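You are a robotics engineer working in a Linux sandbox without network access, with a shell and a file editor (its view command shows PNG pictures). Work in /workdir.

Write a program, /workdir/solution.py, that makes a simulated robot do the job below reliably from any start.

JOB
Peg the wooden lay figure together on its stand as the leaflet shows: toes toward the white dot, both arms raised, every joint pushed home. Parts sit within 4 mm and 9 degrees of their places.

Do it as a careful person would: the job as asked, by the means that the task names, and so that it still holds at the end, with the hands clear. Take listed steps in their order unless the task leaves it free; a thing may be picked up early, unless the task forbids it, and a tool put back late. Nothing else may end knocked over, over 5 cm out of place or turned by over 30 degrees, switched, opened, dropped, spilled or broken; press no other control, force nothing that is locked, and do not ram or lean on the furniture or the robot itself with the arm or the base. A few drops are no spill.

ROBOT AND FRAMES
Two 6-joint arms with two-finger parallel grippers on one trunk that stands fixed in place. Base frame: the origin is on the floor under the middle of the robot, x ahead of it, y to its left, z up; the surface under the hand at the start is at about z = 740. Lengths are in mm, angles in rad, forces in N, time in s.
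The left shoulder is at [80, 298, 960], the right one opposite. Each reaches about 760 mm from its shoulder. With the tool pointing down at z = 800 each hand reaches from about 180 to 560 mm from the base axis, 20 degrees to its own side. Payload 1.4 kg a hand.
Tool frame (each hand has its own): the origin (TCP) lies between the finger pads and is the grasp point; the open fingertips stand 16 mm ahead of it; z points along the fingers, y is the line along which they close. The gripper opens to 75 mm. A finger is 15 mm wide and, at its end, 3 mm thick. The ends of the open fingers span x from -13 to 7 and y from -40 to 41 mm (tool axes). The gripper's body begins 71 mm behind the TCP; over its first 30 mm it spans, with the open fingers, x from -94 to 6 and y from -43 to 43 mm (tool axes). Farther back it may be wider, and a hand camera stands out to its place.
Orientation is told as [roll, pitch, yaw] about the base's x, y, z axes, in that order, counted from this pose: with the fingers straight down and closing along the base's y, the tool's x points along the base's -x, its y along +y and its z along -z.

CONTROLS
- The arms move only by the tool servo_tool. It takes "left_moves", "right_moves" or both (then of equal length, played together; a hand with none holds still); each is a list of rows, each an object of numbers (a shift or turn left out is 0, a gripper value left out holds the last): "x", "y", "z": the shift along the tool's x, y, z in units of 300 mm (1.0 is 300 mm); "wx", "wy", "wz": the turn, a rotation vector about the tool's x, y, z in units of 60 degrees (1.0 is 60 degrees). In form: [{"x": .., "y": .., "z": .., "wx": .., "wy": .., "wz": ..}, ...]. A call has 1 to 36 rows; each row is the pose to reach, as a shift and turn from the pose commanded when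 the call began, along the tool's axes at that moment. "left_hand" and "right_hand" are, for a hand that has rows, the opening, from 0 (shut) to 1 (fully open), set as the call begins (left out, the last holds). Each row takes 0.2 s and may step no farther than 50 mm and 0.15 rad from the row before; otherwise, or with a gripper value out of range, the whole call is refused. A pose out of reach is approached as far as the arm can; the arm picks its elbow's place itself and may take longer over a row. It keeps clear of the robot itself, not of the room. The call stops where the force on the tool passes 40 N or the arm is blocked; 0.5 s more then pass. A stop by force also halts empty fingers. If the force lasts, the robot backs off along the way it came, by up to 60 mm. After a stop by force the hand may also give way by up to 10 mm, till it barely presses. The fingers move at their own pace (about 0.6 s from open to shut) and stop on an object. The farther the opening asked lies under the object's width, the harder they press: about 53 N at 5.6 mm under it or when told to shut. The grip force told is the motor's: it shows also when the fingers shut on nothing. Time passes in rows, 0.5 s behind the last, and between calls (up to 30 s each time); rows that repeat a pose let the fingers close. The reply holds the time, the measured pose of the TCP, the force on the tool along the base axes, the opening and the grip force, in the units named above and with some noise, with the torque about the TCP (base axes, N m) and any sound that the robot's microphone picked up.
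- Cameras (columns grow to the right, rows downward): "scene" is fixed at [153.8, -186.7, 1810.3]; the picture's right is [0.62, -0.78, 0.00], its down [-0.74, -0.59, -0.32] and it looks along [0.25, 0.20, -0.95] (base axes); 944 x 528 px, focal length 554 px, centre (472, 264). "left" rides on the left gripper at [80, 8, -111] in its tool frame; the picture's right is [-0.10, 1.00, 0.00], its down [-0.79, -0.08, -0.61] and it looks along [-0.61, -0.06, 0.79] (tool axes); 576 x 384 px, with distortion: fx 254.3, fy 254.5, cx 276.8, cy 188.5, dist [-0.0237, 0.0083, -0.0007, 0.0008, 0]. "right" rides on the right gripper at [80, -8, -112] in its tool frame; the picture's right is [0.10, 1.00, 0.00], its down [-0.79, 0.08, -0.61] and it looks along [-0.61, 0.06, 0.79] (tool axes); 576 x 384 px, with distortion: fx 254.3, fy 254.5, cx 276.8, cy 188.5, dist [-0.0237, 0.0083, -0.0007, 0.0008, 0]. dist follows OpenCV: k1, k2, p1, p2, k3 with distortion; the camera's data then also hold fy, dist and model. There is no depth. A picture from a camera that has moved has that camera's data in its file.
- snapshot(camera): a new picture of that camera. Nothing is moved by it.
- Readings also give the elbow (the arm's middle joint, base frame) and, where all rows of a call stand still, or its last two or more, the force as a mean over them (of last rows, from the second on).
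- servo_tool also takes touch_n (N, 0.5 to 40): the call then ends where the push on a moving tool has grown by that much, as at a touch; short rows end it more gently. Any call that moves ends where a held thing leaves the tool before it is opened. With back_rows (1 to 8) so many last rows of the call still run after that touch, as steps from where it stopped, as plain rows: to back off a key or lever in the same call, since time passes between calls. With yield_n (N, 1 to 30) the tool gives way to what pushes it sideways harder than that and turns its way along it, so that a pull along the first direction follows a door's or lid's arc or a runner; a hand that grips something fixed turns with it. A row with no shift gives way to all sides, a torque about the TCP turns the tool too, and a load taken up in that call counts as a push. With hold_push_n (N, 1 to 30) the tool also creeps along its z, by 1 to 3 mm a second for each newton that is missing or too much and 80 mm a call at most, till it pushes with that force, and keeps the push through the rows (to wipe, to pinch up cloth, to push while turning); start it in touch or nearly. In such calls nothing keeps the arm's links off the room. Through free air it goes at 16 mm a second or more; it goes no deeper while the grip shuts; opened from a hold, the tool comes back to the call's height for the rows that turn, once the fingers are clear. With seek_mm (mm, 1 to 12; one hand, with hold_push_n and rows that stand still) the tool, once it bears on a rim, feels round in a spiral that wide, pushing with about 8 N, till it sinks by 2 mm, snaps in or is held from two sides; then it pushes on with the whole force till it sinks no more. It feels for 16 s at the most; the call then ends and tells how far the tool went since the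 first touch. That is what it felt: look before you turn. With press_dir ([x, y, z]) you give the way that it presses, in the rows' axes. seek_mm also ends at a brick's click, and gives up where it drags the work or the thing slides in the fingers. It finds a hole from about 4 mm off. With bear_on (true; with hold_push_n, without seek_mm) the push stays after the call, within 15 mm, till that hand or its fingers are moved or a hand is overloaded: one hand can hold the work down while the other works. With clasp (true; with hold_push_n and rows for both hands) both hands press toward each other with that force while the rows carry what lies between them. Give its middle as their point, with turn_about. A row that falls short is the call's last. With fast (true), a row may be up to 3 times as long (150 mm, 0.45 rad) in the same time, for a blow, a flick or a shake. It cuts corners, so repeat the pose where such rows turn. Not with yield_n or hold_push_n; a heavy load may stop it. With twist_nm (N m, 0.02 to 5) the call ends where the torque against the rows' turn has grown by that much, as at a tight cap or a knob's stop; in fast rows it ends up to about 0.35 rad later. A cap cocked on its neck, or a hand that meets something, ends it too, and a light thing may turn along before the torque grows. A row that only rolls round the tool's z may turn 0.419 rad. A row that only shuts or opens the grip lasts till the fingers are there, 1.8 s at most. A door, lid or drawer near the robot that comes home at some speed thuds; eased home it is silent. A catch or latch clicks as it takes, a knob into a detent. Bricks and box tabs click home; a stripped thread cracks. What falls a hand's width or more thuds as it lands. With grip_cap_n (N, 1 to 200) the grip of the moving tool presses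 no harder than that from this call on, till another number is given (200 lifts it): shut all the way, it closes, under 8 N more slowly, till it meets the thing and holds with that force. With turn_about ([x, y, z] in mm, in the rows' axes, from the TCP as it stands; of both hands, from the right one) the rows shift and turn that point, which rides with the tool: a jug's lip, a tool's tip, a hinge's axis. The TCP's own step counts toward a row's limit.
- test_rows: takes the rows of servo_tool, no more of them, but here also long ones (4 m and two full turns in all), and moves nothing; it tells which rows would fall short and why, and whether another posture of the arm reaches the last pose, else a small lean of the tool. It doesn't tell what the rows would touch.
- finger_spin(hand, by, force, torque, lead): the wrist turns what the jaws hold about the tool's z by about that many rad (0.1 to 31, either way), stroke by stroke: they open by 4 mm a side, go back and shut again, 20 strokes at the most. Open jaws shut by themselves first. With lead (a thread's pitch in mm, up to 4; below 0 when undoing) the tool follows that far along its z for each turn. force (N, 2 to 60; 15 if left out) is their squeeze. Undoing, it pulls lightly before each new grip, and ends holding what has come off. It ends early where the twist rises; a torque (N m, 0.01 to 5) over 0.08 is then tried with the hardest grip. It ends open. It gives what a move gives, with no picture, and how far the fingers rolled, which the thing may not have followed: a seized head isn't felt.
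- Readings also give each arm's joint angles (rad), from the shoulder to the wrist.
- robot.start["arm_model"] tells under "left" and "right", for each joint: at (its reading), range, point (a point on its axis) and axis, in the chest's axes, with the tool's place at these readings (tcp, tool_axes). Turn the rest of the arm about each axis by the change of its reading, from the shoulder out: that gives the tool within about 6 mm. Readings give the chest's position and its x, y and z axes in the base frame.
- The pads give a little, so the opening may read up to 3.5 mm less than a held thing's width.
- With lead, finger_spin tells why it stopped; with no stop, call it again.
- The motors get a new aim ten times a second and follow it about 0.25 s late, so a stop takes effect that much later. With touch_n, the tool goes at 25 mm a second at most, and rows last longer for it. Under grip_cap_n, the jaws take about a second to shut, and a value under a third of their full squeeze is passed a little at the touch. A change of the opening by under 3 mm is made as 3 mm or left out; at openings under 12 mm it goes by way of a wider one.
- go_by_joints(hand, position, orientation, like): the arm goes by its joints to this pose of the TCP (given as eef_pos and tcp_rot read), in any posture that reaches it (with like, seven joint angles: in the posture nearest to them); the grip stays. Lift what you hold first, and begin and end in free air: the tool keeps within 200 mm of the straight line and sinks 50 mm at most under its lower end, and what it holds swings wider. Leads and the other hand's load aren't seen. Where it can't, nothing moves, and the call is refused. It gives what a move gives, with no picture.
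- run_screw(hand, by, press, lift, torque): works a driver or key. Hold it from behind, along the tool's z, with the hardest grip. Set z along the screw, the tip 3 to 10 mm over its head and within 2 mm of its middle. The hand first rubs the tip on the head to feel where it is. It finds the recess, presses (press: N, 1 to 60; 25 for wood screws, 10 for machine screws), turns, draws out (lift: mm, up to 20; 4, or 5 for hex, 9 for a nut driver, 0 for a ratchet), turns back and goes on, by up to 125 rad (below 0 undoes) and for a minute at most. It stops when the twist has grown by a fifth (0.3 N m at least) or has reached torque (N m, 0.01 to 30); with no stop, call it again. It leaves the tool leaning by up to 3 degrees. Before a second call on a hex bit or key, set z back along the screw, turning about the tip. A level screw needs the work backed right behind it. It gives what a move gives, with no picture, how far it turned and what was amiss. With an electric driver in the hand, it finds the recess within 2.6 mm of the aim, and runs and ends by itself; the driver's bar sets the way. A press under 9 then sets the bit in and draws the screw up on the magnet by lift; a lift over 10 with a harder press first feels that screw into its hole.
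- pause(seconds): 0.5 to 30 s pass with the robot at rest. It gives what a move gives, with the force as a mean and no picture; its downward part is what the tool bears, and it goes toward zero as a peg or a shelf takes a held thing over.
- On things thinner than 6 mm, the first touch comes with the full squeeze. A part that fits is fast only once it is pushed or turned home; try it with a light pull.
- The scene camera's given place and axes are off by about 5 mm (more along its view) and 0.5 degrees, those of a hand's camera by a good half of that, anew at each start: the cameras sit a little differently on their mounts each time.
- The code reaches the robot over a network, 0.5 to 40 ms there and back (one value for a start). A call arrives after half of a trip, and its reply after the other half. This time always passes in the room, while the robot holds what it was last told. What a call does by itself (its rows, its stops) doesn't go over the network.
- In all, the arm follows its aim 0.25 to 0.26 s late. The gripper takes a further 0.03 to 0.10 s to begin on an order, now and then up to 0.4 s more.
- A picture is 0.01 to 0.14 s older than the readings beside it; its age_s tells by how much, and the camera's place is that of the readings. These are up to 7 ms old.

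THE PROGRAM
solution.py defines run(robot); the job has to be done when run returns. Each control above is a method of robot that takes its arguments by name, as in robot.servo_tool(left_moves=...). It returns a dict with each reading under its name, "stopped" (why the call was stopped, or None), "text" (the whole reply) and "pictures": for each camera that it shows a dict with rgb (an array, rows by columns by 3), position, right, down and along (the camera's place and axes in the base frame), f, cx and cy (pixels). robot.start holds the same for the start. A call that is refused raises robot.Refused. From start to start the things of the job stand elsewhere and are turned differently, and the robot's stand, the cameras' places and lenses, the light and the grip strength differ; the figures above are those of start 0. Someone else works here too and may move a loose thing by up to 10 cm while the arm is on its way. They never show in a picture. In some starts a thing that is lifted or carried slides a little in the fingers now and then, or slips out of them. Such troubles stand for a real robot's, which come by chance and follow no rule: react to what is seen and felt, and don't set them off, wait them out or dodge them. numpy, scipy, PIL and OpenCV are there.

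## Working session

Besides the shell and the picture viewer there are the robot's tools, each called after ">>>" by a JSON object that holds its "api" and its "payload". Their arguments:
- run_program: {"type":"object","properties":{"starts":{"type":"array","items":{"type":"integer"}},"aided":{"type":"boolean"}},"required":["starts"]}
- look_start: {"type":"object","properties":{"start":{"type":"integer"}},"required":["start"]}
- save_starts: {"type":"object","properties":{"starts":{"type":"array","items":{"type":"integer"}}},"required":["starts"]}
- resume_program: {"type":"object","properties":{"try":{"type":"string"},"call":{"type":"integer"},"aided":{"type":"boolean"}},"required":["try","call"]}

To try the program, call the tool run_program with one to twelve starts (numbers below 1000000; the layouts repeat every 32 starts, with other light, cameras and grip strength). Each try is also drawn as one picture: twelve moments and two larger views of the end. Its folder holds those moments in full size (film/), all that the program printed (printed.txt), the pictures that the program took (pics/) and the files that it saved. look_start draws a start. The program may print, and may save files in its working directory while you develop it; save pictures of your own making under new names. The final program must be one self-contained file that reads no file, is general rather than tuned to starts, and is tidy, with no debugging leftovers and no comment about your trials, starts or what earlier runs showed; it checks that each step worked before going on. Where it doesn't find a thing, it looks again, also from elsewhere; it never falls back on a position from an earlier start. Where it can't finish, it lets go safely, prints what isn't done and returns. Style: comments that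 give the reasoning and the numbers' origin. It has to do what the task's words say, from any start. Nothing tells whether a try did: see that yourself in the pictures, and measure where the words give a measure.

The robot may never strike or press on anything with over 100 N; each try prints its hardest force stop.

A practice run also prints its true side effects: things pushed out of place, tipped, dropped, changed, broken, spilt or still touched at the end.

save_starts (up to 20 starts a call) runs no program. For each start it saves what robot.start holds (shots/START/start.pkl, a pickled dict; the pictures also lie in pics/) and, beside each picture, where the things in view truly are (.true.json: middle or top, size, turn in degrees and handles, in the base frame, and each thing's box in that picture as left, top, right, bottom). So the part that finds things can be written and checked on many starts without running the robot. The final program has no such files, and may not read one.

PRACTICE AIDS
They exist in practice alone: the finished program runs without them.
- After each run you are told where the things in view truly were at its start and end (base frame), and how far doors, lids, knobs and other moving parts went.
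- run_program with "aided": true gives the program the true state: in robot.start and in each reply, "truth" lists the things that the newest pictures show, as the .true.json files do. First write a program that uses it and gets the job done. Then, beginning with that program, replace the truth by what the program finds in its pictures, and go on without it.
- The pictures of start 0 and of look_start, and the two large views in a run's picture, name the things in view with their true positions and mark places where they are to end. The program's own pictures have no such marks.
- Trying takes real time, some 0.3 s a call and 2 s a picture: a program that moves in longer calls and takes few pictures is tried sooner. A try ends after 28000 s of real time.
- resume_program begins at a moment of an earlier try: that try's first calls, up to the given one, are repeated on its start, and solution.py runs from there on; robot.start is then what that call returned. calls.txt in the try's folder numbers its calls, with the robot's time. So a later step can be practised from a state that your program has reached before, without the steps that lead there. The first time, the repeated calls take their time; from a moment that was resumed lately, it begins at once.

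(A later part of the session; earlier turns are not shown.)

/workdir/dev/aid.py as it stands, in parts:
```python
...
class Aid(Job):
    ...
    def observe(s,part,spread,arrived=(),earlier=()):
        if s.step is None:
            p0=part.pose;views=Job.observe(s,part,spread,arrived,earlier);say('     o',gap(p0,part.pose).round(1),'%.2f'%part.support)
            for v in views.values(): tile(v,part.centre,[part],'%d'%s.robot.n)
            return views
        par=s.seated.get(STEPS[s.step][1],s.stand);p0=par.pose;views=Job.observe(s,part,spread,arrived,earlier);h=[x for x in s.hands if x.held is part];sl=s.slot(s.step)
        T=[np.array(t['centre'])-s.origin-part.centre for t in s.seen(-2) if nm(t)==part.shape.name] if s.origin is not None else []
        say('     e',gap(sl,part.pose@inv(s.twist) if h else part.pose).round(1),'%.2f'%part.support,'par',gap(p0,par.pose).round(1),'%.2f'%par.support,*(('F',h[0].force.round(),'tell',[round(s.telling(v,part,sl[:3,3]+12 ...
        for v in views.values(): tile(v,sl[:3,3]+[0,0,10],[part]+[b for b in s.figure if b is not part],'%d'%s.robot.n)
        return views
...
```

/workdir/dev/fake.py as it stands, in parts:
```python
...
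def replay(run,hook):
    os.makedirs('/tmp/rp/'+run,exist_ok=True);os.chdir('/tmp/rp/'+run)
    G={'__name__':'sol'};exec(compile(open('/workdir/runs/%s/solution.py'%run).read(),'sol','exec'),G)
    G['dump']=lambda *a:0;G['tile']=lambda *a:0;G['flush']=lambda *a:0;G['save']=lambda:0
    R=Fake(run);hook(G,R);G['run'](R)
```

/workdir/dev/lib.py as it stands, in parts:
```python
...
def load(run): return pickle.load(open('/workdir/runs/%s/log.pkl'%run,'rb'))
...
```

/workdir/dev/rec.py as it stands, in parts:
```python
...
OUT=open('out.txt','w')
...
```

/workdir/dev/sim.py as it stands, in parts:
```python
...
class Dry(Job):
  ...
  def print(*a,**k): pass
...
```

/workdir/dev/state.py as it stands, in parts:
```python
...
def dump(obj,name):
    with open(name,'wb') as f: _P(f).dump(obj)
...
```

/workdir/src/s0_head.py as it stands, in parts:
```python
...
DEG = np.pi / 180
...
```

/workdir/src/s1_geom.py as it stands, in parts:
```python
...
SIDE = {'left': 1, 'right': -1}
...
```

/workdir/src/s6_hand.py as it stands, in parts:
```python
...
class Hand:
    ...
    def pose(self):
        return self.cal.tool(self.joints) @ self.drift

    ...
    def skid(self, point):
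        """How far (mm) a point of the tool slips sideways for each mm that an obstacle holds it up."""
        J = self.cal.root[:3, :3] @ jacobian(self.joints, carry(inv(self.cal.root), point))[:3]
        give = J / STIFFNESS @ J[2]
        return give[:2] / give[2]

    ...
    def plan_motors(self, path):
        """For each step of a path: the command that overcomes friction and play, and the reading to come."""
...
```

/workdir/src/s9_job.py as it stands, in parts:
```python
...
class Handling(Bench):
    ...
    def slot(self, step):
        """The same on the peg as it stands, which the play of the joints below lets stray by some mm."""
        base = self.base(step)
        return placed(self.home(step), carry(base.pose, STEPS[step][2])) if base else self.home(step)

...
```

```bash
cd /workdir; show(){ awk -v c="call $2 " '/SEAT/{if(f)exit; if(index($0,c))f=1} /PICK|AUDIT/{if(f)exit} f{print}' runs/$1/out.txt | sed 's/  */ /g; s/true-est//; s/\[ /[/g; s/\. / /g; s/\.\]/]/g' | cut -c1-150; }; show 033_start16 520; show 033_start21 910;  show 033_start21 604; show 033_start19 553
```

```text
 SEAT 11 call 520 t 699
 e [10.5 1.2 29.4 -0 0.7 -0.1] 0.94 par [0.1 0.3 -0.2 1 -0.1 0.2] 0.86 F [-1 -0 1] tell [0, 27]  
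 e [-1.5 -0.2 16.9 0.1 -0.1 0.2] 0.93 par [-0 -0.1 0 0.1 0.1 0.3] 0.86 F [6 0 2] tell [1, 34]  
 e [-1.5 -0.3 16.9 0 -0.3 0.6] 0.94 par [-0.1 0.1 0 0 0.1 -0.7] 0.85 F [6 0 2] tell [1, 23] 2nd  
 e [1.2 0.4 19.3 0.1 0.1 -0.1] 0.90 par [-0.5 -0 0.1 0.1 0.4 -0.1] 0.90 F [4 0 1] tell [1, 23]  
 e [0 -0.1 11.7 0.2 0.1 -0.1] 0.91 par [-0.4 0 -0.1 -0 1.1 0.2] 0.87 F [-1 0 -1] tell [1, 20]  
 e [2.4 0.1 18.6 0.2 -0.2 -0.2] 0.91 par [-0.2 -0 0.1 0 0.4 0.2] 0.89 F [4 0 2] tell [1, 23]  
 e [2.1 -1.3 19 0.3 -0.4 2.2] 0.94 par [0.3 -0.1 -0.2 -0.1 -0.6 0.2] 0.88 F [4 0 2] tell [0, 33] 2nd  
 e [1.6 -0.1 18.3 0.2 -0.1 0.6] 0.96 par [0.2 0 -0 -0 -0.2 0.3] 0.90 F [1 -0 -1] tell [1, 33]  
 e [1.3 -0.6 18.9 0.2 0.2 0.3] 0.95 par [0 -0 -0 0.1 -0 0.2] 0.90 F [5 0 1] tell [2, 33]  
 e [2.9 2.6 15.2 1.1 1.4 -0 ] 0.95 par [-0.1 0.1 0.1 -0.3 0.1 -0.1] 0.91 F [-4 -1 -3] tell [2, 32]  
 e [-0.3 -1.2 18.9 0.2 0.1 -0.1] 0.95 par [0.1 0 0 0 -0 0.3] 0.87 F [2 0 0] tell [2, 34]  
 e [-0.2 1.8 19.6 0.6 0.5 -3 ] 0.95 par [-0.1 -0 -0 -0.3 -0 -0.7] 0.88 F [2 0 0] tell [2, 23] 2nd  
 e [0.4 -1.1 18.2 0.4 -0 -0.1] 0.93 par [-0.5 -0.1 -0 0.3 0.5 0.2] 0.89 F [6 2 2] tell [0, 23]  
 e [1.9 0.7 20.8 0.5 0.3 0.4] 0.91 par [-0.2 -0 0 -0.1 0.5 -0 ] 0.87 F [3 -0 3] tell [1, 23]  
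 e [1.6 -0.7 15.9 -0.2 -0.3 -0.1] 0.92 par [-0.2 0 0.1 -0 0.2 -0.1] 0.89 F [0 -0 -2] tell [1, 23]  
 e [0.7 -0 19.4 -0 0.3 -0.1] 0.93 par [-0 -0.1 0 -0.2 0.2 -0.1] 0.89 F [4 0 2] tell [1, 22]  
 e [3.4 0.2 15.5 2 4.4 0.4] 0.94 par [-0 0.1 -0.1 0 -0.2 0.4] 0.91 F [5 -2 2] tell [1, 23]  
 e [-0.2 -2.4 21.8 0.7 2.9 0.2] 0.76 par [0.1 0 -0 0.1 -0 0.1] 0.88 F [-4 -0 -2] tell [1, 23]  
 e [-0.6 -2.3 23 1.5 4.9 0.7] 0.97 par [0.5 0.1 -0.2 0.2 -0.9 0 ] 0.87 F [-4 -0 -2] tell [0, 34] 2nd  
TROUBLE the right arm does not reach call 590 t 777 [-66 -34 301] [-4 -92 306]
 hold change [-0.1 0.1 0.1 -0.3 0.1 -0.3] 0.83
 put down at [-82 -178 0] call 591 t 777
 hold change [-0.2 0.4 0.1 0.3 0.3 -0.3] 0.88
 sight [1.1 -1 -0.6 -0.4 0.2 -0.3] drift [-0.2 -0.6 0.4 0.1 0.1 0 ] 0.89 71 peg 1.00
 SEAT 11 call 910 t 1158
 e [12.1 5.2 27.3 0.9 0.2 0.9] 0.96 par [-0.2 0.2 -0.1 1.2 0 -1.4] 0.85 F [-5 -1 -3] tell [21, 20]  
 e [-0.3 -0.7 15.9 -0.1 0.9 -0.7] 0.94 par [-0.2 0.2 -0.1 0.4 0.3 -0.6] 0.88 F [4 1 2] tell [16, 26]  
 e [1.8 0.2 18.9 0.1 -0.2 -0.1] 0.96 par [0 0 -0 0 -0 -0.3] 0.89 F [3 1 2] tell [17, 26]  
 e [2.5 -0.8 15.5 -0.1 -0.2 -0.3] 0.96 par [-0.1 -0 -0 -0 0.2 0.4] 0.92 F [4 1 2] tell [16, 26]  
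 e [3.3 -0.8 17.2 -0.1 -0.1 -0.2] 0.96 par [-0 0.1 0 0.1 -0 0 ] 0.91 F [-2 -1 -1] tell [17, 26]  
 e [0.9 -1.1 17.3 -0 -0.1 -0 ] 0.95 par [0 -0 -0 -0 -0 -0] 0.89 F [3 1 1] tell [16, 26]  
 e [0 -0.1 8.4 0.1 -0 0.1] 0.96 par [-0.2 0.1 0.1 0 0.5 0.3] 0.90 F [4 1 2] tell [13, 24]  
 e [0.1 0.2 4 0.4 0.3 -0.1] 0.96 par [-0.6 0.2 0 0.3 1 1 ] 0.90 F [3 0 3] tell [13, 20]  
 e [0 0.1 4.1 0.4 0.5 0.3] 0.96 par [0 0 0 0.1 0.1 0.2] 0.93 F [-2 -1 1] tell [14, 21]  
 e [-0 -0.1 4.1 0.3 0.5 0.8] 0.96 par [-0 0 0.1 -0.1 -0 0.4] 0.94 F [-4 -3 0] tell [14, 20]  
 e [0.2 0.9 3.8 0.8 1 1.3] 0.95 par [0.1 0.2 -0.1 0.1 0 1.3] 0.91 F [-2 -3 2] tell [14, 20]  
 e [-1.4 -1.3 17.2 0.2 -0.5 1.2] 0.96 par [0.6 -0.3 -0 -0.5 -0.8 0.1] 0.88 F [-1 1 -1] tell [18, 26]  
 e [3.2 0.5 17.6 0.2 -0.2 0.3] 0.96 par [0.2 -0.1 0.1 -0.2 -0.4 0 ] 0.91 F [-1 -2 -2] tell [20, 25]  
 e [-2.3 -1.5 16.3 0.1 0.1 0.2] 0.93 par [-0 0 0 0.1 -0 -0.1] 0.90 F [1 1 -0] tell [18, 27]  
 e [3.1 -0.7 16.9 -0.3 0 -0.1] 0.96 par [-0.1 0.1 -0.1 0.2 0 -0.1] 0.91 F [2 -0 0] tell [19, 25]  
 e [2.6 -0.1 17.8 -0 -0.1 -0.1] 0.96 par [0 -0.1 0 -0.1 -0.1 0.2] 0.90 F [3 1 1] tell [20, 25]  
 e [0.8 0.3 18.1 0.3 0 -0.3] 0.96 par [0 0 -0 -0.1 -0 -0.2] 0.87 F [2 1 -0] tell [20, 26]  
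 e [1.2 0.6 18.3 1.1 -0 -0.2] 0.98 par [-0 -0.1 -0 0 -0 0.1] 0.89 F [2 1 -0] tell [20, 29] 2nd  
 e [0.4 -0.2 6.6 -0.1 0.1 0.2] 0.96 par [-0.2 0.1 0 0.2 0.6 -0.9] 0.85 F [2 1 1] tell [15, 27]  
 e [0.3 -0.1 5.9 1 0.7 0.2] 0.95 par [-0.9 0.4 0.2 0.2 1.6 -1.1] 0.90 F [3 1 4] tell [16, 28]  
 e [0.5 0 6 0.5 1.1 0.7] 0.96 par [-0.4 -0 -0 -0 0.8 -0.3] 0.91 F [-2 -2 4] tell [16, 27]  
 e [0.8 0.8 6.2 0.9 1.4 1.9] 0.96 par [-0.1 0.4 -0.1 0.6 0.1 1.1] 0.85 F [-2 -2 3] tell [17, 27]  
 e [0.7 1.1 6.1 1.3 1.5 2.9] 0.96 par [0.3 0.6 -0.1 0.8 -0.5 1.8] 0.83 F [-0 -3 6] tell [19, 27]  
 e [-3.6 -4.1 15.5 0.2 -0.1 3 ] 0.93 par [0.7 -1 0.1 -1.1 -0.5 -0.9] 0.86 F [0 0 -0] tell [20, 31]  
 e [3.4 -3.8 15.5 -0.1 -0.2 1 ] 0.95 par [0.5 -0.2 0 -0.5 -0.9 -0.1] 0.89 F [2 1 1] tell [22, 29]  
 e [1.6 -1.8 14 -0.4 -0.1 0 ] 0.95 par [-0.2 -0.1 -0.1 -0.1 0.3 -0.3] 0.89 F [4 2 2] tell [23, 28]  
 e [1.8 -1.8 15 -0.3 -0.2 0.1] 0.97 par [0.1 0 0 -0.2 -0.4 -0.1] 0.89 F [-0 -0 -2] tell [23, 28]  
 e [2.4 -0.9 18.9 0.3 0.1 -0.1] 0.95 par [0 -0 0 -0 -0.2 -0.1] 0.88 F [-3 -1 -1] tell [24, 28]  
 e [2.2 -0.4 15 -0 -0.1 -0 ] 0.96 par [-0.1 0 -0 0.1 0 0.2] 0.89 F [4 2 1] tell [23, 28]  
 e [2.3 0.4 15.2 0.6 -0.1 -0.4] 0.96 par [-0 0 0 0.1 0.1 0.4] 0.87 F [4 2 1] tell [24, 12] 2nd  
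 e [2 -0.5 16.7 -0.1 -0 -0.2] 0.94 par [0.1 0.1 -0 0.1 0.1 -0.3] 0.82 F [4 1 1] tell [23, 13]  
 e [3.2 -2.7 16.9 -0.4 -0.3 -0.3] 0.93 par [-0 -0 0 -0.1 -0 0 ] 0.82 F [5 2 2] tell [22, 14]  
 e [1.1 -1.1 18.3 -0.1 0.1 0.2] 0.93 par [0 -0 0 -0.2 -0.3 0.1] 0.82 F [1 0 -0] tell [24, 11]  
 e [0.8 -0.7 15.1 -0.2 -0.3 -0.1] 0.93 par [-0.1 -0 -0 0 0.2 -0 ] 0.85 F [3 1 1] tell [23, 12]  
 e [0.4 -0.3 9 -0.1 0 0 ] 0.95 par [-0 0.1 -0.1 0.3 0.1 -1.8] 0.84 F [3 2 2] tell [21, 10]  
 e [0.4 0.5 7.3 0.9 1.1 1.4] 0.95 par [-0.6 0.9 0 0.9 0.6 0.6] 0.86 F [2 -0 5] tell [20, 9]  
 e [0.7 1 7.2 1.1 1.1 2.3] 0.91 par [-0.2 0.7 0.1 0.9 0.5 1.5] 0.84 F [-0 -3 5] tell [21, 7]  
 e [0.6 1.1 7.5 1.4 1 1.6] 0.88 par [-0.2 0.4 0 0.6 0.5 -0 ] 0.86 F [-3 -4 3] tell [22, 7]  
 e [0.1 1.5 8.3 1.5 0.4 2.4] 0.86 par [0.3 0.4 0 0.7 -0.1 0.5] 0.86 F [-5 -6 3] tell [24, 7]  
 e [-2.7 -4.3 15.3 0.6 -1.2 5.4] 0.88 par [-0.4 -0.2 -0 -2.7 -0.7 -0.4] 0.78 F [-3 -1 -2] tell [25, 9]  
 e [1.2 -2.1 15.3 -0.2 -0.4 2.4] 0.94 par [-0.2 -0.2 -0.2 -0.5 -0.3 -0.4] 0.86 F [3 1 1] tell [27, 9]  
 e [1.5 -1.3 16.8 -0 -0 1.6] 0.94 par [0.1 -0 -0 -0.2 -0.4 0.2] 0.83 F [3 2 1] tell [27, 8]  
 e [1.7 1.2 20.4 0.7 0 1.6] 0.96 par [0.2 -0.2 -0.1 0.1 -0.1 -0 ] 0.83 F [1 0 1] tell [31, 7]  
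 e [0.8 -1.5 15.9 0.1 -0.1 2 ] 0.95 par [-0 0.1 0 0.1 0.1 -0.2] 0.86 F [3 2 2] tell [27, 8]  
TROUBLE the arm does not find its peg call 1091 t 1318 [-35 46 331] [-5 -88 318]
 hold change [-0.1 -0.1 0.1 -0.2 0.4 0.7] 0.94
 put down at [-23 -167 -0] call 1093 t 1320
 hold change [0.3 -0.1 0.3 0.9 -0.3 -0.7] 0.86
 sight [0.7 -2 -0.8 1.3 0.7 -0.3] drift [-0.3 0.4 0.4 -0.1 0.1 0.3] 0.77 100 peg 1.00
 SEAT 9 call 604 t 802
 e [-0.8 0.2 27.2 0.1 1.4 0.5] 0.69 par [-0.3 0 0.1 0.1 0.3 -0.4] 0.86 F [-0 0 2] tell [29, 21]  
 e [-0.7 -0.6 15.3 -0 0.4 0.4] 0.71 par [-0.1 -0.1 0.1 0.1 -0.1 0 ] 0.88 F [5 1 1] tell [28, 23]  
 e [0.5 0.2 6 0.2 0.3 0.1] 0.69 par [0.1 0 -0 -0.3 0.5 -0 ] 0.85 F [3 1 0] tell [24, 20]  
 e [1.1 0.6 5.7 1.9 1 0.3] 0.77 par [0.9 -0.2 -0.1 -2 -0.8 0.9] 0.82 F [-0 -1 2] tell [24, 16]  
 e [-0 0.9 5.9 1.4 0.9 0.1] 0.75 par [0.1 -0.3 0 -1.1 -0 -1 ] 0.87 F [-4 -2 0] tell [24, 17]  
 e [0 0.7 6.2 1.7 1.3 0.2] 0.82 par [0 -0.2 0 -0.2 -0.1 -0.7] 0.89 F [-0 -1 3] tell [24, 16]  
 e [-0.3 0.9 6 2 1.6 -0 ] 0.78 par [0.3 -0.2 0 -0.5 -0.6 -0.5] 0.87 F [-2 -2 1] tell [26, 15]  
 e [-5 4.7 14.6 0.4 0.9 0.2] 0.79 par [-0.3 0.5 0.1 3.3 0.9 -0.1] 0.82 F [5 2 1] tell [29, 24]  
 e [0.9 0.5 15.6 0.2 0.6 0.2] 0.83 par [-0.3 0.1 0 0.4 0.5 0.2] 0.86 F [5 2 1] tell [29, 21]  
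 e [-0.3 -0.1 19.7 0.7 0.4 0.2] 0.83 par [-0.2 -0.2 -0 -0.1 -0.1 0.1] 0.85 F [-1 -1 -1] tell [29, 21]  
 e [1.8 -0.6 10.9 1.3 0.7 0 ] 0.88 par [0.3 -0.3 0 -1.7 -0.7 -0.1] 0.84 F [0 1 3] tell [27, 15]  
 e [0.1 2.2 14.5 0.3 0.6 0.2] 0.87 par [-0.3 -0 0.1 0.2 0.1 -0.1] 0.85 F [1 1 0] tell [29, 22]  
 e [0.1 2.3 15.2 0.6 1.9 0.6] 0.89 par [0.3 0.2 0 -0.2 0.1 -0.4] 0.85 F [1 1 0] tell [30, 24] 2nd  
 e [1.3 -1 16.6 0.3 0.3 -0.1] 0.93 par [0.2 0.1 0 -0.2 -0.4 0.1] 0.83 F [4 2 1] tell [29, 23]  
 e [1.4 1.5 19.7 0.5 0.1 -0 ] 0.91 par [-0 0.1 0 -0.1 -0.2 -0.2] 0.84 F [-0 1 -1] tell [29, 23]  
 e [0.4 -0.4 17.8 0.3 0.3 -0.1] 0.91 par [0.1 0.2 -0 -0.1 -0.4 -0 ] 0.82 F [2 0 0] tell [29, 24]  
 e [0.4 -1.7 11.5 1.6 1 0.5] 0.89 par [-0.4 -0.4 0 -2.2 -0.8 0.2] 0.83 F [-4 -0 -2] tell [28, 20]  
 e [-1 0.7 16 -0.2 -0 -0.3] 0.93 par [0.2 0.1 0 0.1 -0.1 0.3] 0.87 F [5 1 2] tell [29, 24]  
 e [1.1 -0.3 18.3 0.1 0.1 0.2] 0.93 par [-0 0 -0 -0.1 -0.1 0.2] 0.85 F [5 2 1] tell [29, 24]  
 e [3.3 -1.3 11.6 0.7 0.4 -0.5] 0.92 par [-0.2 -0.3 0.1 -1.6 -0.6 -0.2] 0.84 F [1 0 1] tell [28, 19]  
 e [2 1.9 15.1 -0.1 -0 0.1] 0.91 par [0.1 -0 0.1 0.1 0.2 -0.1] 0.87 F [-0 0 -1] tell [29, 27]  
 e [2.1 2.1 16 0.2 0.3 -0.5] 0.92 par [0.3 -0 -0.1 0 0.6 -0.2] 0.86 F [-0 0 -1] tell [29, 16] 2nd  
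 e [0.9 -0.7 17.2 0 0.1 0.2] 0.93 par [-0.1 -0.1 -0 0.1 0.1 0.1] 0.84 F [3 1 2] tell [29, 16]  
 e [2.7 -0.8 11.5 1.4 0.7 0.4] 0.91 par [0 -0.6 0 -1 -0.6 -0 ] 0.82 F [4 1 4] tell [28, 14]  
 e [-1.5 4.7 24.9 1.3 0.5 0.1] 0.93 par [-0.1 0 0.1 0 0.5 -0.2] 0.82 F [0 0 1] tell [30, 16]  
 e [0.7 -1.2 15.3 -0.1 0.2 -0.1] 0.93 par [-0 0 0 0.1 -0.1 -0 ] 0.84 F [5 2 2] tell [29, 16]  
 e [1.4 0.5 18.7 0.3 -0.1 0.1] 0.93 par [-0 -0.1 -0 -0.2 -0.2 0.3] 0.86 F [1 1 0] tell [29, 15]  
 e [-0.3 -2.1 14.6 -0.4 -0.1 0.3] 0.93 par [-0.1 -0.3 0.1 0.2 -0.2 0.1] 0.81 F [5 1 2] tell [29, 16]  
 e [0.7 -1.4 15.9 -0.2 0.1 0 ] 0.93 par [0 -0.1 0.1 -0 -0.1 0.1] 0.82 F [4 1 2] tell [29, 16]  
 e [2.7 -1.2 11.5 0.8 0.6 -0.1] 0.91 par [0.3 -0.3 -0 -1.4 -0.6 0.1] 0.82 F [4 2 4] tell [28, 15]  
TROUBLE the neck does not find its peg call 731 t 927 [-78 42 337] [-8 -9 324]
 hold change [-0.3 -0.3 -0 -0.6 0.3 0 ] 0.90
 put down at [-180 225 -0] call 734 t 930
 hold change [-0.2 -0.3 -0.1 -0.2 0.3 -0 ] 0.90
 sight [-0.5 -0.9 -0.8 0.7 -1.1 -0 ] drift [0.6 -0.9 -0 0.1 0.1 -0.1] 0.91 52 peg 1.00
 SEAT 11 call 553 t 786
 e [9.6 -0.2 27.7 0.4 0.6 0.9] 0.93 par [-0.3 -0.2 -0.1 0.3 0.2 0.9] 0.81 F [-5 -2 -3] tell [2, 18]  
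 e [0.1 0.9 14.9 0.1 -0.5 -0.4] 0.94 par [-0.2 0.1 0.1 0.5 0.3 -0.5] 0.84 F [1 1 0] tell [5, 25]  
 e [0.4 2 15.3 0.1 -0.5 -0.9] 0.93 par [-0.1 0.1 -0 -0.2 0.1 -0.6] 0.79 F [1 1 0] tell [5, 16] 2nd  
 e [0.4 -1 17.1 -0.2 0 -0 ] 0.93 par [-0.1 0.1 -0 0.3 0.1 -0.1] 0.84 F [1 1 -1] tell [3, 18]  
 e [3.8 2.4 16.2 -4.6 -0.5 -6.8] 0.86 par [0.1 0 0 0.2 -0.1 -1.1] 0.84 F [1 2 0] tell [3, 19]  
 e [0.9 -1 17.1 -0.3 0.5 0.1] 0.81 par [0.1 -0 -0 -0.3 0.2 -0.1] 0.88 F [-2 0 -1] tell [5, 18]  
 e [1.4 0.9 15.1 1.3 0.8 -0.4] 0.85 par [0.6 0.5 0.4 -2.7 1.1 1.2] 0.87 F [3 0 5] tell [0, 15]  
 e [-1.1 -2.5 18.4 0.1 0.3 1.1] 0.82 par [-0.1 0 -0 0.1 0.4 2.3] 0.86 F [2 1 0] tell [5, 18]  
 e [-0.6 -2.2 17.6 0.2 0.5 0.5] 0.91 par [0.1 -0.2 0.1 -0.1 -0.5 0.8] 0.80 F [2 1 0] tell [5, 26] 2nd  
 e [1 -0.5 15.8 0.1 -0.5 0.4] 0.91 par [0.1 -0.2 -0 -0.1 -0.2 0 ] 0.78 F [3 2 1] tell [1, 25]  
 e [0.4 0.6 6.8 0.1 -0.2 0 ] 0.93 par [0 -0.3 -0 -0.3 0.1 -0.4] 0.82 F [5 4 2] tell [0, 23]  
 e [0.4 0.7 0.2 0.2 -0.1 -0.1] 0.93 par [-0.1 -0.2 -0 -0.1 0.3 -0.4] 0.82 F [4 2 1] tell [0, 19]  
 e [0.4 1 0.3 0.5 -0 0 ] 0.93 par [-0.3 0 -0 0.1 0.4 -0.3] 0.84 F [4 2 4] tell [0, 20]  
 e [0.6 1.2 1.6 0.1 -0.1 -0.2] 0.94 par [0.2 -0 -0.1 0 -0.2 -0.1] 0.84 F [-4 -2 -3] tell [0, 20]  
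 e [0.4 0.8 0.5 0.6 0.4 -0.1] 0.94 par [0.1 -0.1 -0 0.2 -0.3 0.3] 0.79 F [5 1 3] tell [0, 20]  
 e [0.1 0.3 0 -0.4 1.2 0.5] 0.93 par [-0 -0.3 0 -0.4 0.5 0.1] 0.87  
```

View /workdir/runs/033_start16/s0590_11.jpg

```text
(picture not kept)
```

```bash
cd /workdir; cat dev/fake.py; cat > dev/t23.py <<'EOF'
from fake import *
run=sys.argv[1];OUT=[]
def hook(G,R):
    H=G['Hand'];A=G['Aid'];fo=H.follow;cr=H.creep;se=H.send;S={}
    def send(s,commands,*a,**k):
        S['cmd']=np.array(commands);return se(s,commands,*a,**k)
    def follow(s,rows,*a,**k):
        r0=s.reading.copy();fr=s.friction.copy();c,exp,way=s.plan_motors(rows)
        try: fo(s,rows,*a,**k)
        finally: OUT.append(dict(kind='follow',mode=S.get('mode'),call=R.k,hand=s.name,r0=r0,r1=s.reading.copy(),exp=exp,way=way,cmd=S['cmd'],fr=fr,held=s.held and s.held.shape.name,pose=s.pose,goal=S.get('goal'),play=s.cal.play,J=G['jacobian'](s.joints),root=s.cal.root))
    def creep(s,goal,way):
        S['mode']='creep';S['goal']=goal
        try: cr(s,goal,way)
        finally: S['mode']=None
    sl=H.slide
    def slide(s,goal,*a):
        S['mode']='slide';S['goal']=goal
        try: sl(s,goal,*a)
        finally: S['mode']=None
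    H.send=send;H.follow=follow;H.creep=creep;H.slide=slide
    ob=A.observe
    def observe(s,part,*a,**k):
        h=[x for x in s.hands if x.held is part]
        p0=h and h[0].pose@h[0].hold;b=s.step is not None and s.slot(s.step)
        v=ob(s,part,*a,**k)
        if h and s.step is not None: OUT.append(dict(kind='obs',call=R.k,hand=h[0].name,step=s.step,before=p0,after=part.pose,slot0=b,slot1=s.slot(s.step),first=bool(a[1:] and len(a[1])==2),second=len(a)>2))
        return v
    A.observe=observe
try: replay(run,hook)
finally: pickle.dump(OUT,open('/tmp/g/c_%s.pkl'%run,'wb'))
EOF
cd dev; (for s in 16 17 18; do timeout 560 python3 t23.py 033_start$s > /tmp/g/c$s.log 2>&1; done) & (for s in 21 19 20; do timeout 560 python3 t23.py 033_start$s > /tmp/g/c$s.log 2>&1; done) & wait; ls -la /tmp/g/*.pkl
```

```text
# replays a recorded run with its own solution.py; hook(G) may patch it
import os,sys,glob,pickle,json,re
os.environ['OMP_NUM_THREADS']='1';os.environ['OPENBLAS_NUM_THREADS']='1'
import cv2,numpy as np
class Fake:
    class Refused(Exception): pass
    def __init__(s,run):
        s.L=pickle.load(open('/workdir/runs/%s/log.pkl'%run,'rb'));s.start=s.L[0]['r'];s.k=0
        n=sum(e['kind']=='snapshot' for e in s.L);s.F=iter(sorted(glob.glob('/workdir/runs/%s/pics/*.png'%run),key=lambda f:int(f.split('/')[-1].split('_')[0])));
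        s.P={}
        for f in s.F: s.P[int(f.split('/')[-1].split('_')[0]),f[:-4].split('_')[-1]]=f
        s.order=sorted(s.P)
    def __getattr__(s,name):
        def call(**kw):
            s.k+=1;e=s.L[s.k];assert e['kind']==name,(s.k,name,e['kind']);r=dict(e['r'])
            if name=='snapshot':
                f=s.next(kw['camera']);d=json.load(open(f[:-4]+'.json'));d['rgb']=cv2.imread(f)[...,::-1].copy();r['pictures']={kw['camera']:d}
            return r
        return call
    def next(s,cam):
        if 'Q' not in s.__dict__: s.Q=[k for k in s.order if k[0]>0]
        k=s.Q.pop(0);assert k[1]==cam,(k,cam);return s.P[k]
def replay(run,hook):
    os.makedirs('/tmp/rp/'+run,exist_ok=True);os.chdir('/tmp/rp/'+run)
    G={'__name__':'sol'};exec(compile(open('/workdir/runs/%s/solution.py'%run).read(),'sol','exec'),G)
    G['dump']=lambda *a:0;G['tile']=lambda *a:0;G['flush']=lambda *a:0;G['save']=lambda:0
    R=Fake(run);hook(G,R);G['run'](R)
Still running in the background as job /tmp/bash_jobs.1000/73830bbfba5b (pid 12494).
```

```bash
cd /workdir; sleep 60; ls -la /tmp/g/*.pkl; cat > dev/t24.py <<'EOF'
from lib import *
for f in sorted(glob.glob('/tmp/g/c_033*.pkl')):
    O=pickle.load(open(f,'rb'))
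    for hand in SIDE:
        C=[(k,o) for k,o in enumerate(O) if o['kind']=='follow' and o['mode']=='creep' and o['hand']==hand]
        last=[(k,o) for k,o in C if O[k+1]['kind']=='obs']
        if not last: continue
        miss=np.array([o['pose'][:3,3]-o['goal'][:3,3] for k,o in last])
        vis=np.array([O[k+1]['after'][:3,3]-O[k+1]['before'][:3,3]-(O[k+1]['slot1'][:3,3]-O[k+1]['slot0'][:3,3]) for k,o in last])
        sh=np.array([(o['exp'][:6]-o['r1'][:6])*o['way']/DEG for k,o in C])
        print(f[-11:-4],hand,len(last),'tries %.1f'%(len(C)/len(last)),'read miss',np.sqrt((miss**2).mean(0)).round(1),'unseen',np.sqrt((vis**2).mean(0)).round(1),'short sd',sh.std(0).round(2),'mean',sh.mean(0).round(2),'play',(last[-1][1]['play']/DEG).round(2))
EOF
cd dev; python3 t24.py
```

```text
-rw-r--r-- 1 agent agent  878010 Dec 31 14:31 /tmp/g/c_033_start16.pkl
-rw-r--r-- 1 agent agent 1201710 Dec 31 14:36 /tmp/g/c_033_start17.pkl
-rw-r--r-- 1 agent agent  799512 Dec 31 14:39 /tmp/g/c_033_start18.pkl
-rw-r--r-- 1 agent agent  820928 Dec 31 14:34 /tmp/g/c_033_start19.pkl
-rw-r--r-- 1 agent agent  782793 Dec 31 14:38 /tmp/g/c_033_start20.pkl
-rw-r--r-- 1 agent agent 1459504 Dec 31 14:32 /tmp/g/c_033_start21.pkl
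start16 left 15 tries 1.9 read miss [0.4 0.5 1. ] unseen [0.8 1.  1.3] short sd [0.08 0.21 0.53 0.32 0.2  0.14] mean [-0.02  0.02  0.06 -0.05 -0.03 -0.01] play [0.09 0.06 0.03 0.04 0.07 0.06]
start16 right 41 tries 1.7 read miss [0.4 0.4 1. ] unseen [1.  0.9 0.5] short sd [0.1  0.24 0.53 0.32 0.19 0.17] mean [-0.    0.03  0.08  0.02 -0.    0.01] play [0.1  0.02 0.02 0.02 0.09 0.06]
start17 left 16 tries 1.6 read miss [0.4 0.3 1.4] unseen [0.7 0.5 0.7] short sd [0.06 0.13 0.2  0.36 0.16 0.14] mean [ 0.01  0.   -0.01  0.13  0.   -0.  ] play [0.02 0.02 0.02 0.03 0.08 0.08]
start17 right 39 tries 2.0 read miss [0.6 0.8 1.2] unseen [1.  1.3 1.4] short sd [0.08 0.17 0.41 0.39 0.25 0.24] mean [ 0.   -0.03 -0.05 -0.1   0.03 -0.05] play [0.02 0.05 0.02 0.02 0.04 0.05]
start18 left 31 tries 1.5 read miss [0.6 0.3 0.8] unseen [0.7 0.7 0.8] short sd [0.08 0.19 0.35 0.3  0.15 0.21] mean [ 0.   -0.05 -0.04 -0.05  0.01 -0.  ] play [0.07 0.02 0.02 0.04 0.07 0.14]
start18 right 30 tries 2.2 read miss [0.6 0.7 1.2] unseen [3.3 2.2 0.5] short sd [0.07 0.22 0.47 0.31 0.14 0.16] mean [ 0.   -0.   -0.03 -0.02 -0.    0.  ] play [0.02 0.02 0.02 0.06 0.1  0.11]
start19 left 30 tries 1.5 read miss [0.4 0.4 0.8] unseen [0.6 1.  0.8] short sd [0.09 0.15 0.31 0.29 0.16 0.15] mean [-0.   -0.   -0.02 -0.01 -0.   -0.02] play [0.08 0.02 0.02 0.06 0.1  0.1 ]
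start19 right 21 tries 1.9 read miss [0.5 0.4 0.8] unseen [1.  1.2 0.8] short sd [0.08 0.26 0.54 0.38 0.15 0.22] mean [-0.02 -0.06 -0.14 -0.06  0.01 -0.01] play [0.02 0.03 0.02 0.03 0.07 0.02]
start20 left 16 tries 1.4 read miss [0.5 0.3 1.1] unseen [0.4 0.7 0.7] short sd [0.08 0.17 0.33 0.32 0.12 0.19] mean [ 0.02 -0.12 -0.1  -0.12  0.05 -0.03] play [0.08 0.02 0.02 0.09 0.09 0.06]
start20 right 41 tries 1.5 read miss [0.4 0.4 0.9] unseen [1.  1.2 0.8] short sd [0.08 0.14 0.28 0.3  0.16 0.18] mean [-0.01  0.   -0.01 -0.03  0.    0.  ] play [0.02 0.02 0.02 0.05 0.08 0.07]
start21 left 30 tries 2.2 read miss [0.6 0.7 1.2] unseen [1.1 1.2 1.2] short sd [0.08 0.18 0.44 0.33 0.15 0.22] mean [ 0.   -0.04 -0.04 -0.04 -0.03 -0.02] play [0.02 0.03 0.02 0.02 0.13 0.06]
start21 right 96 tries 2.7 read miss [0.9 0.9 1.6] unseen [1.4 1.6 1.1] short sd [0.09 0.2  0.47 0.32 0.16 0.16] mean [-0.    0.01  0.02  0.01 -0.01 -0.  ] play [0.02 0.02 0.02 0.04 0.1  0.08]
```

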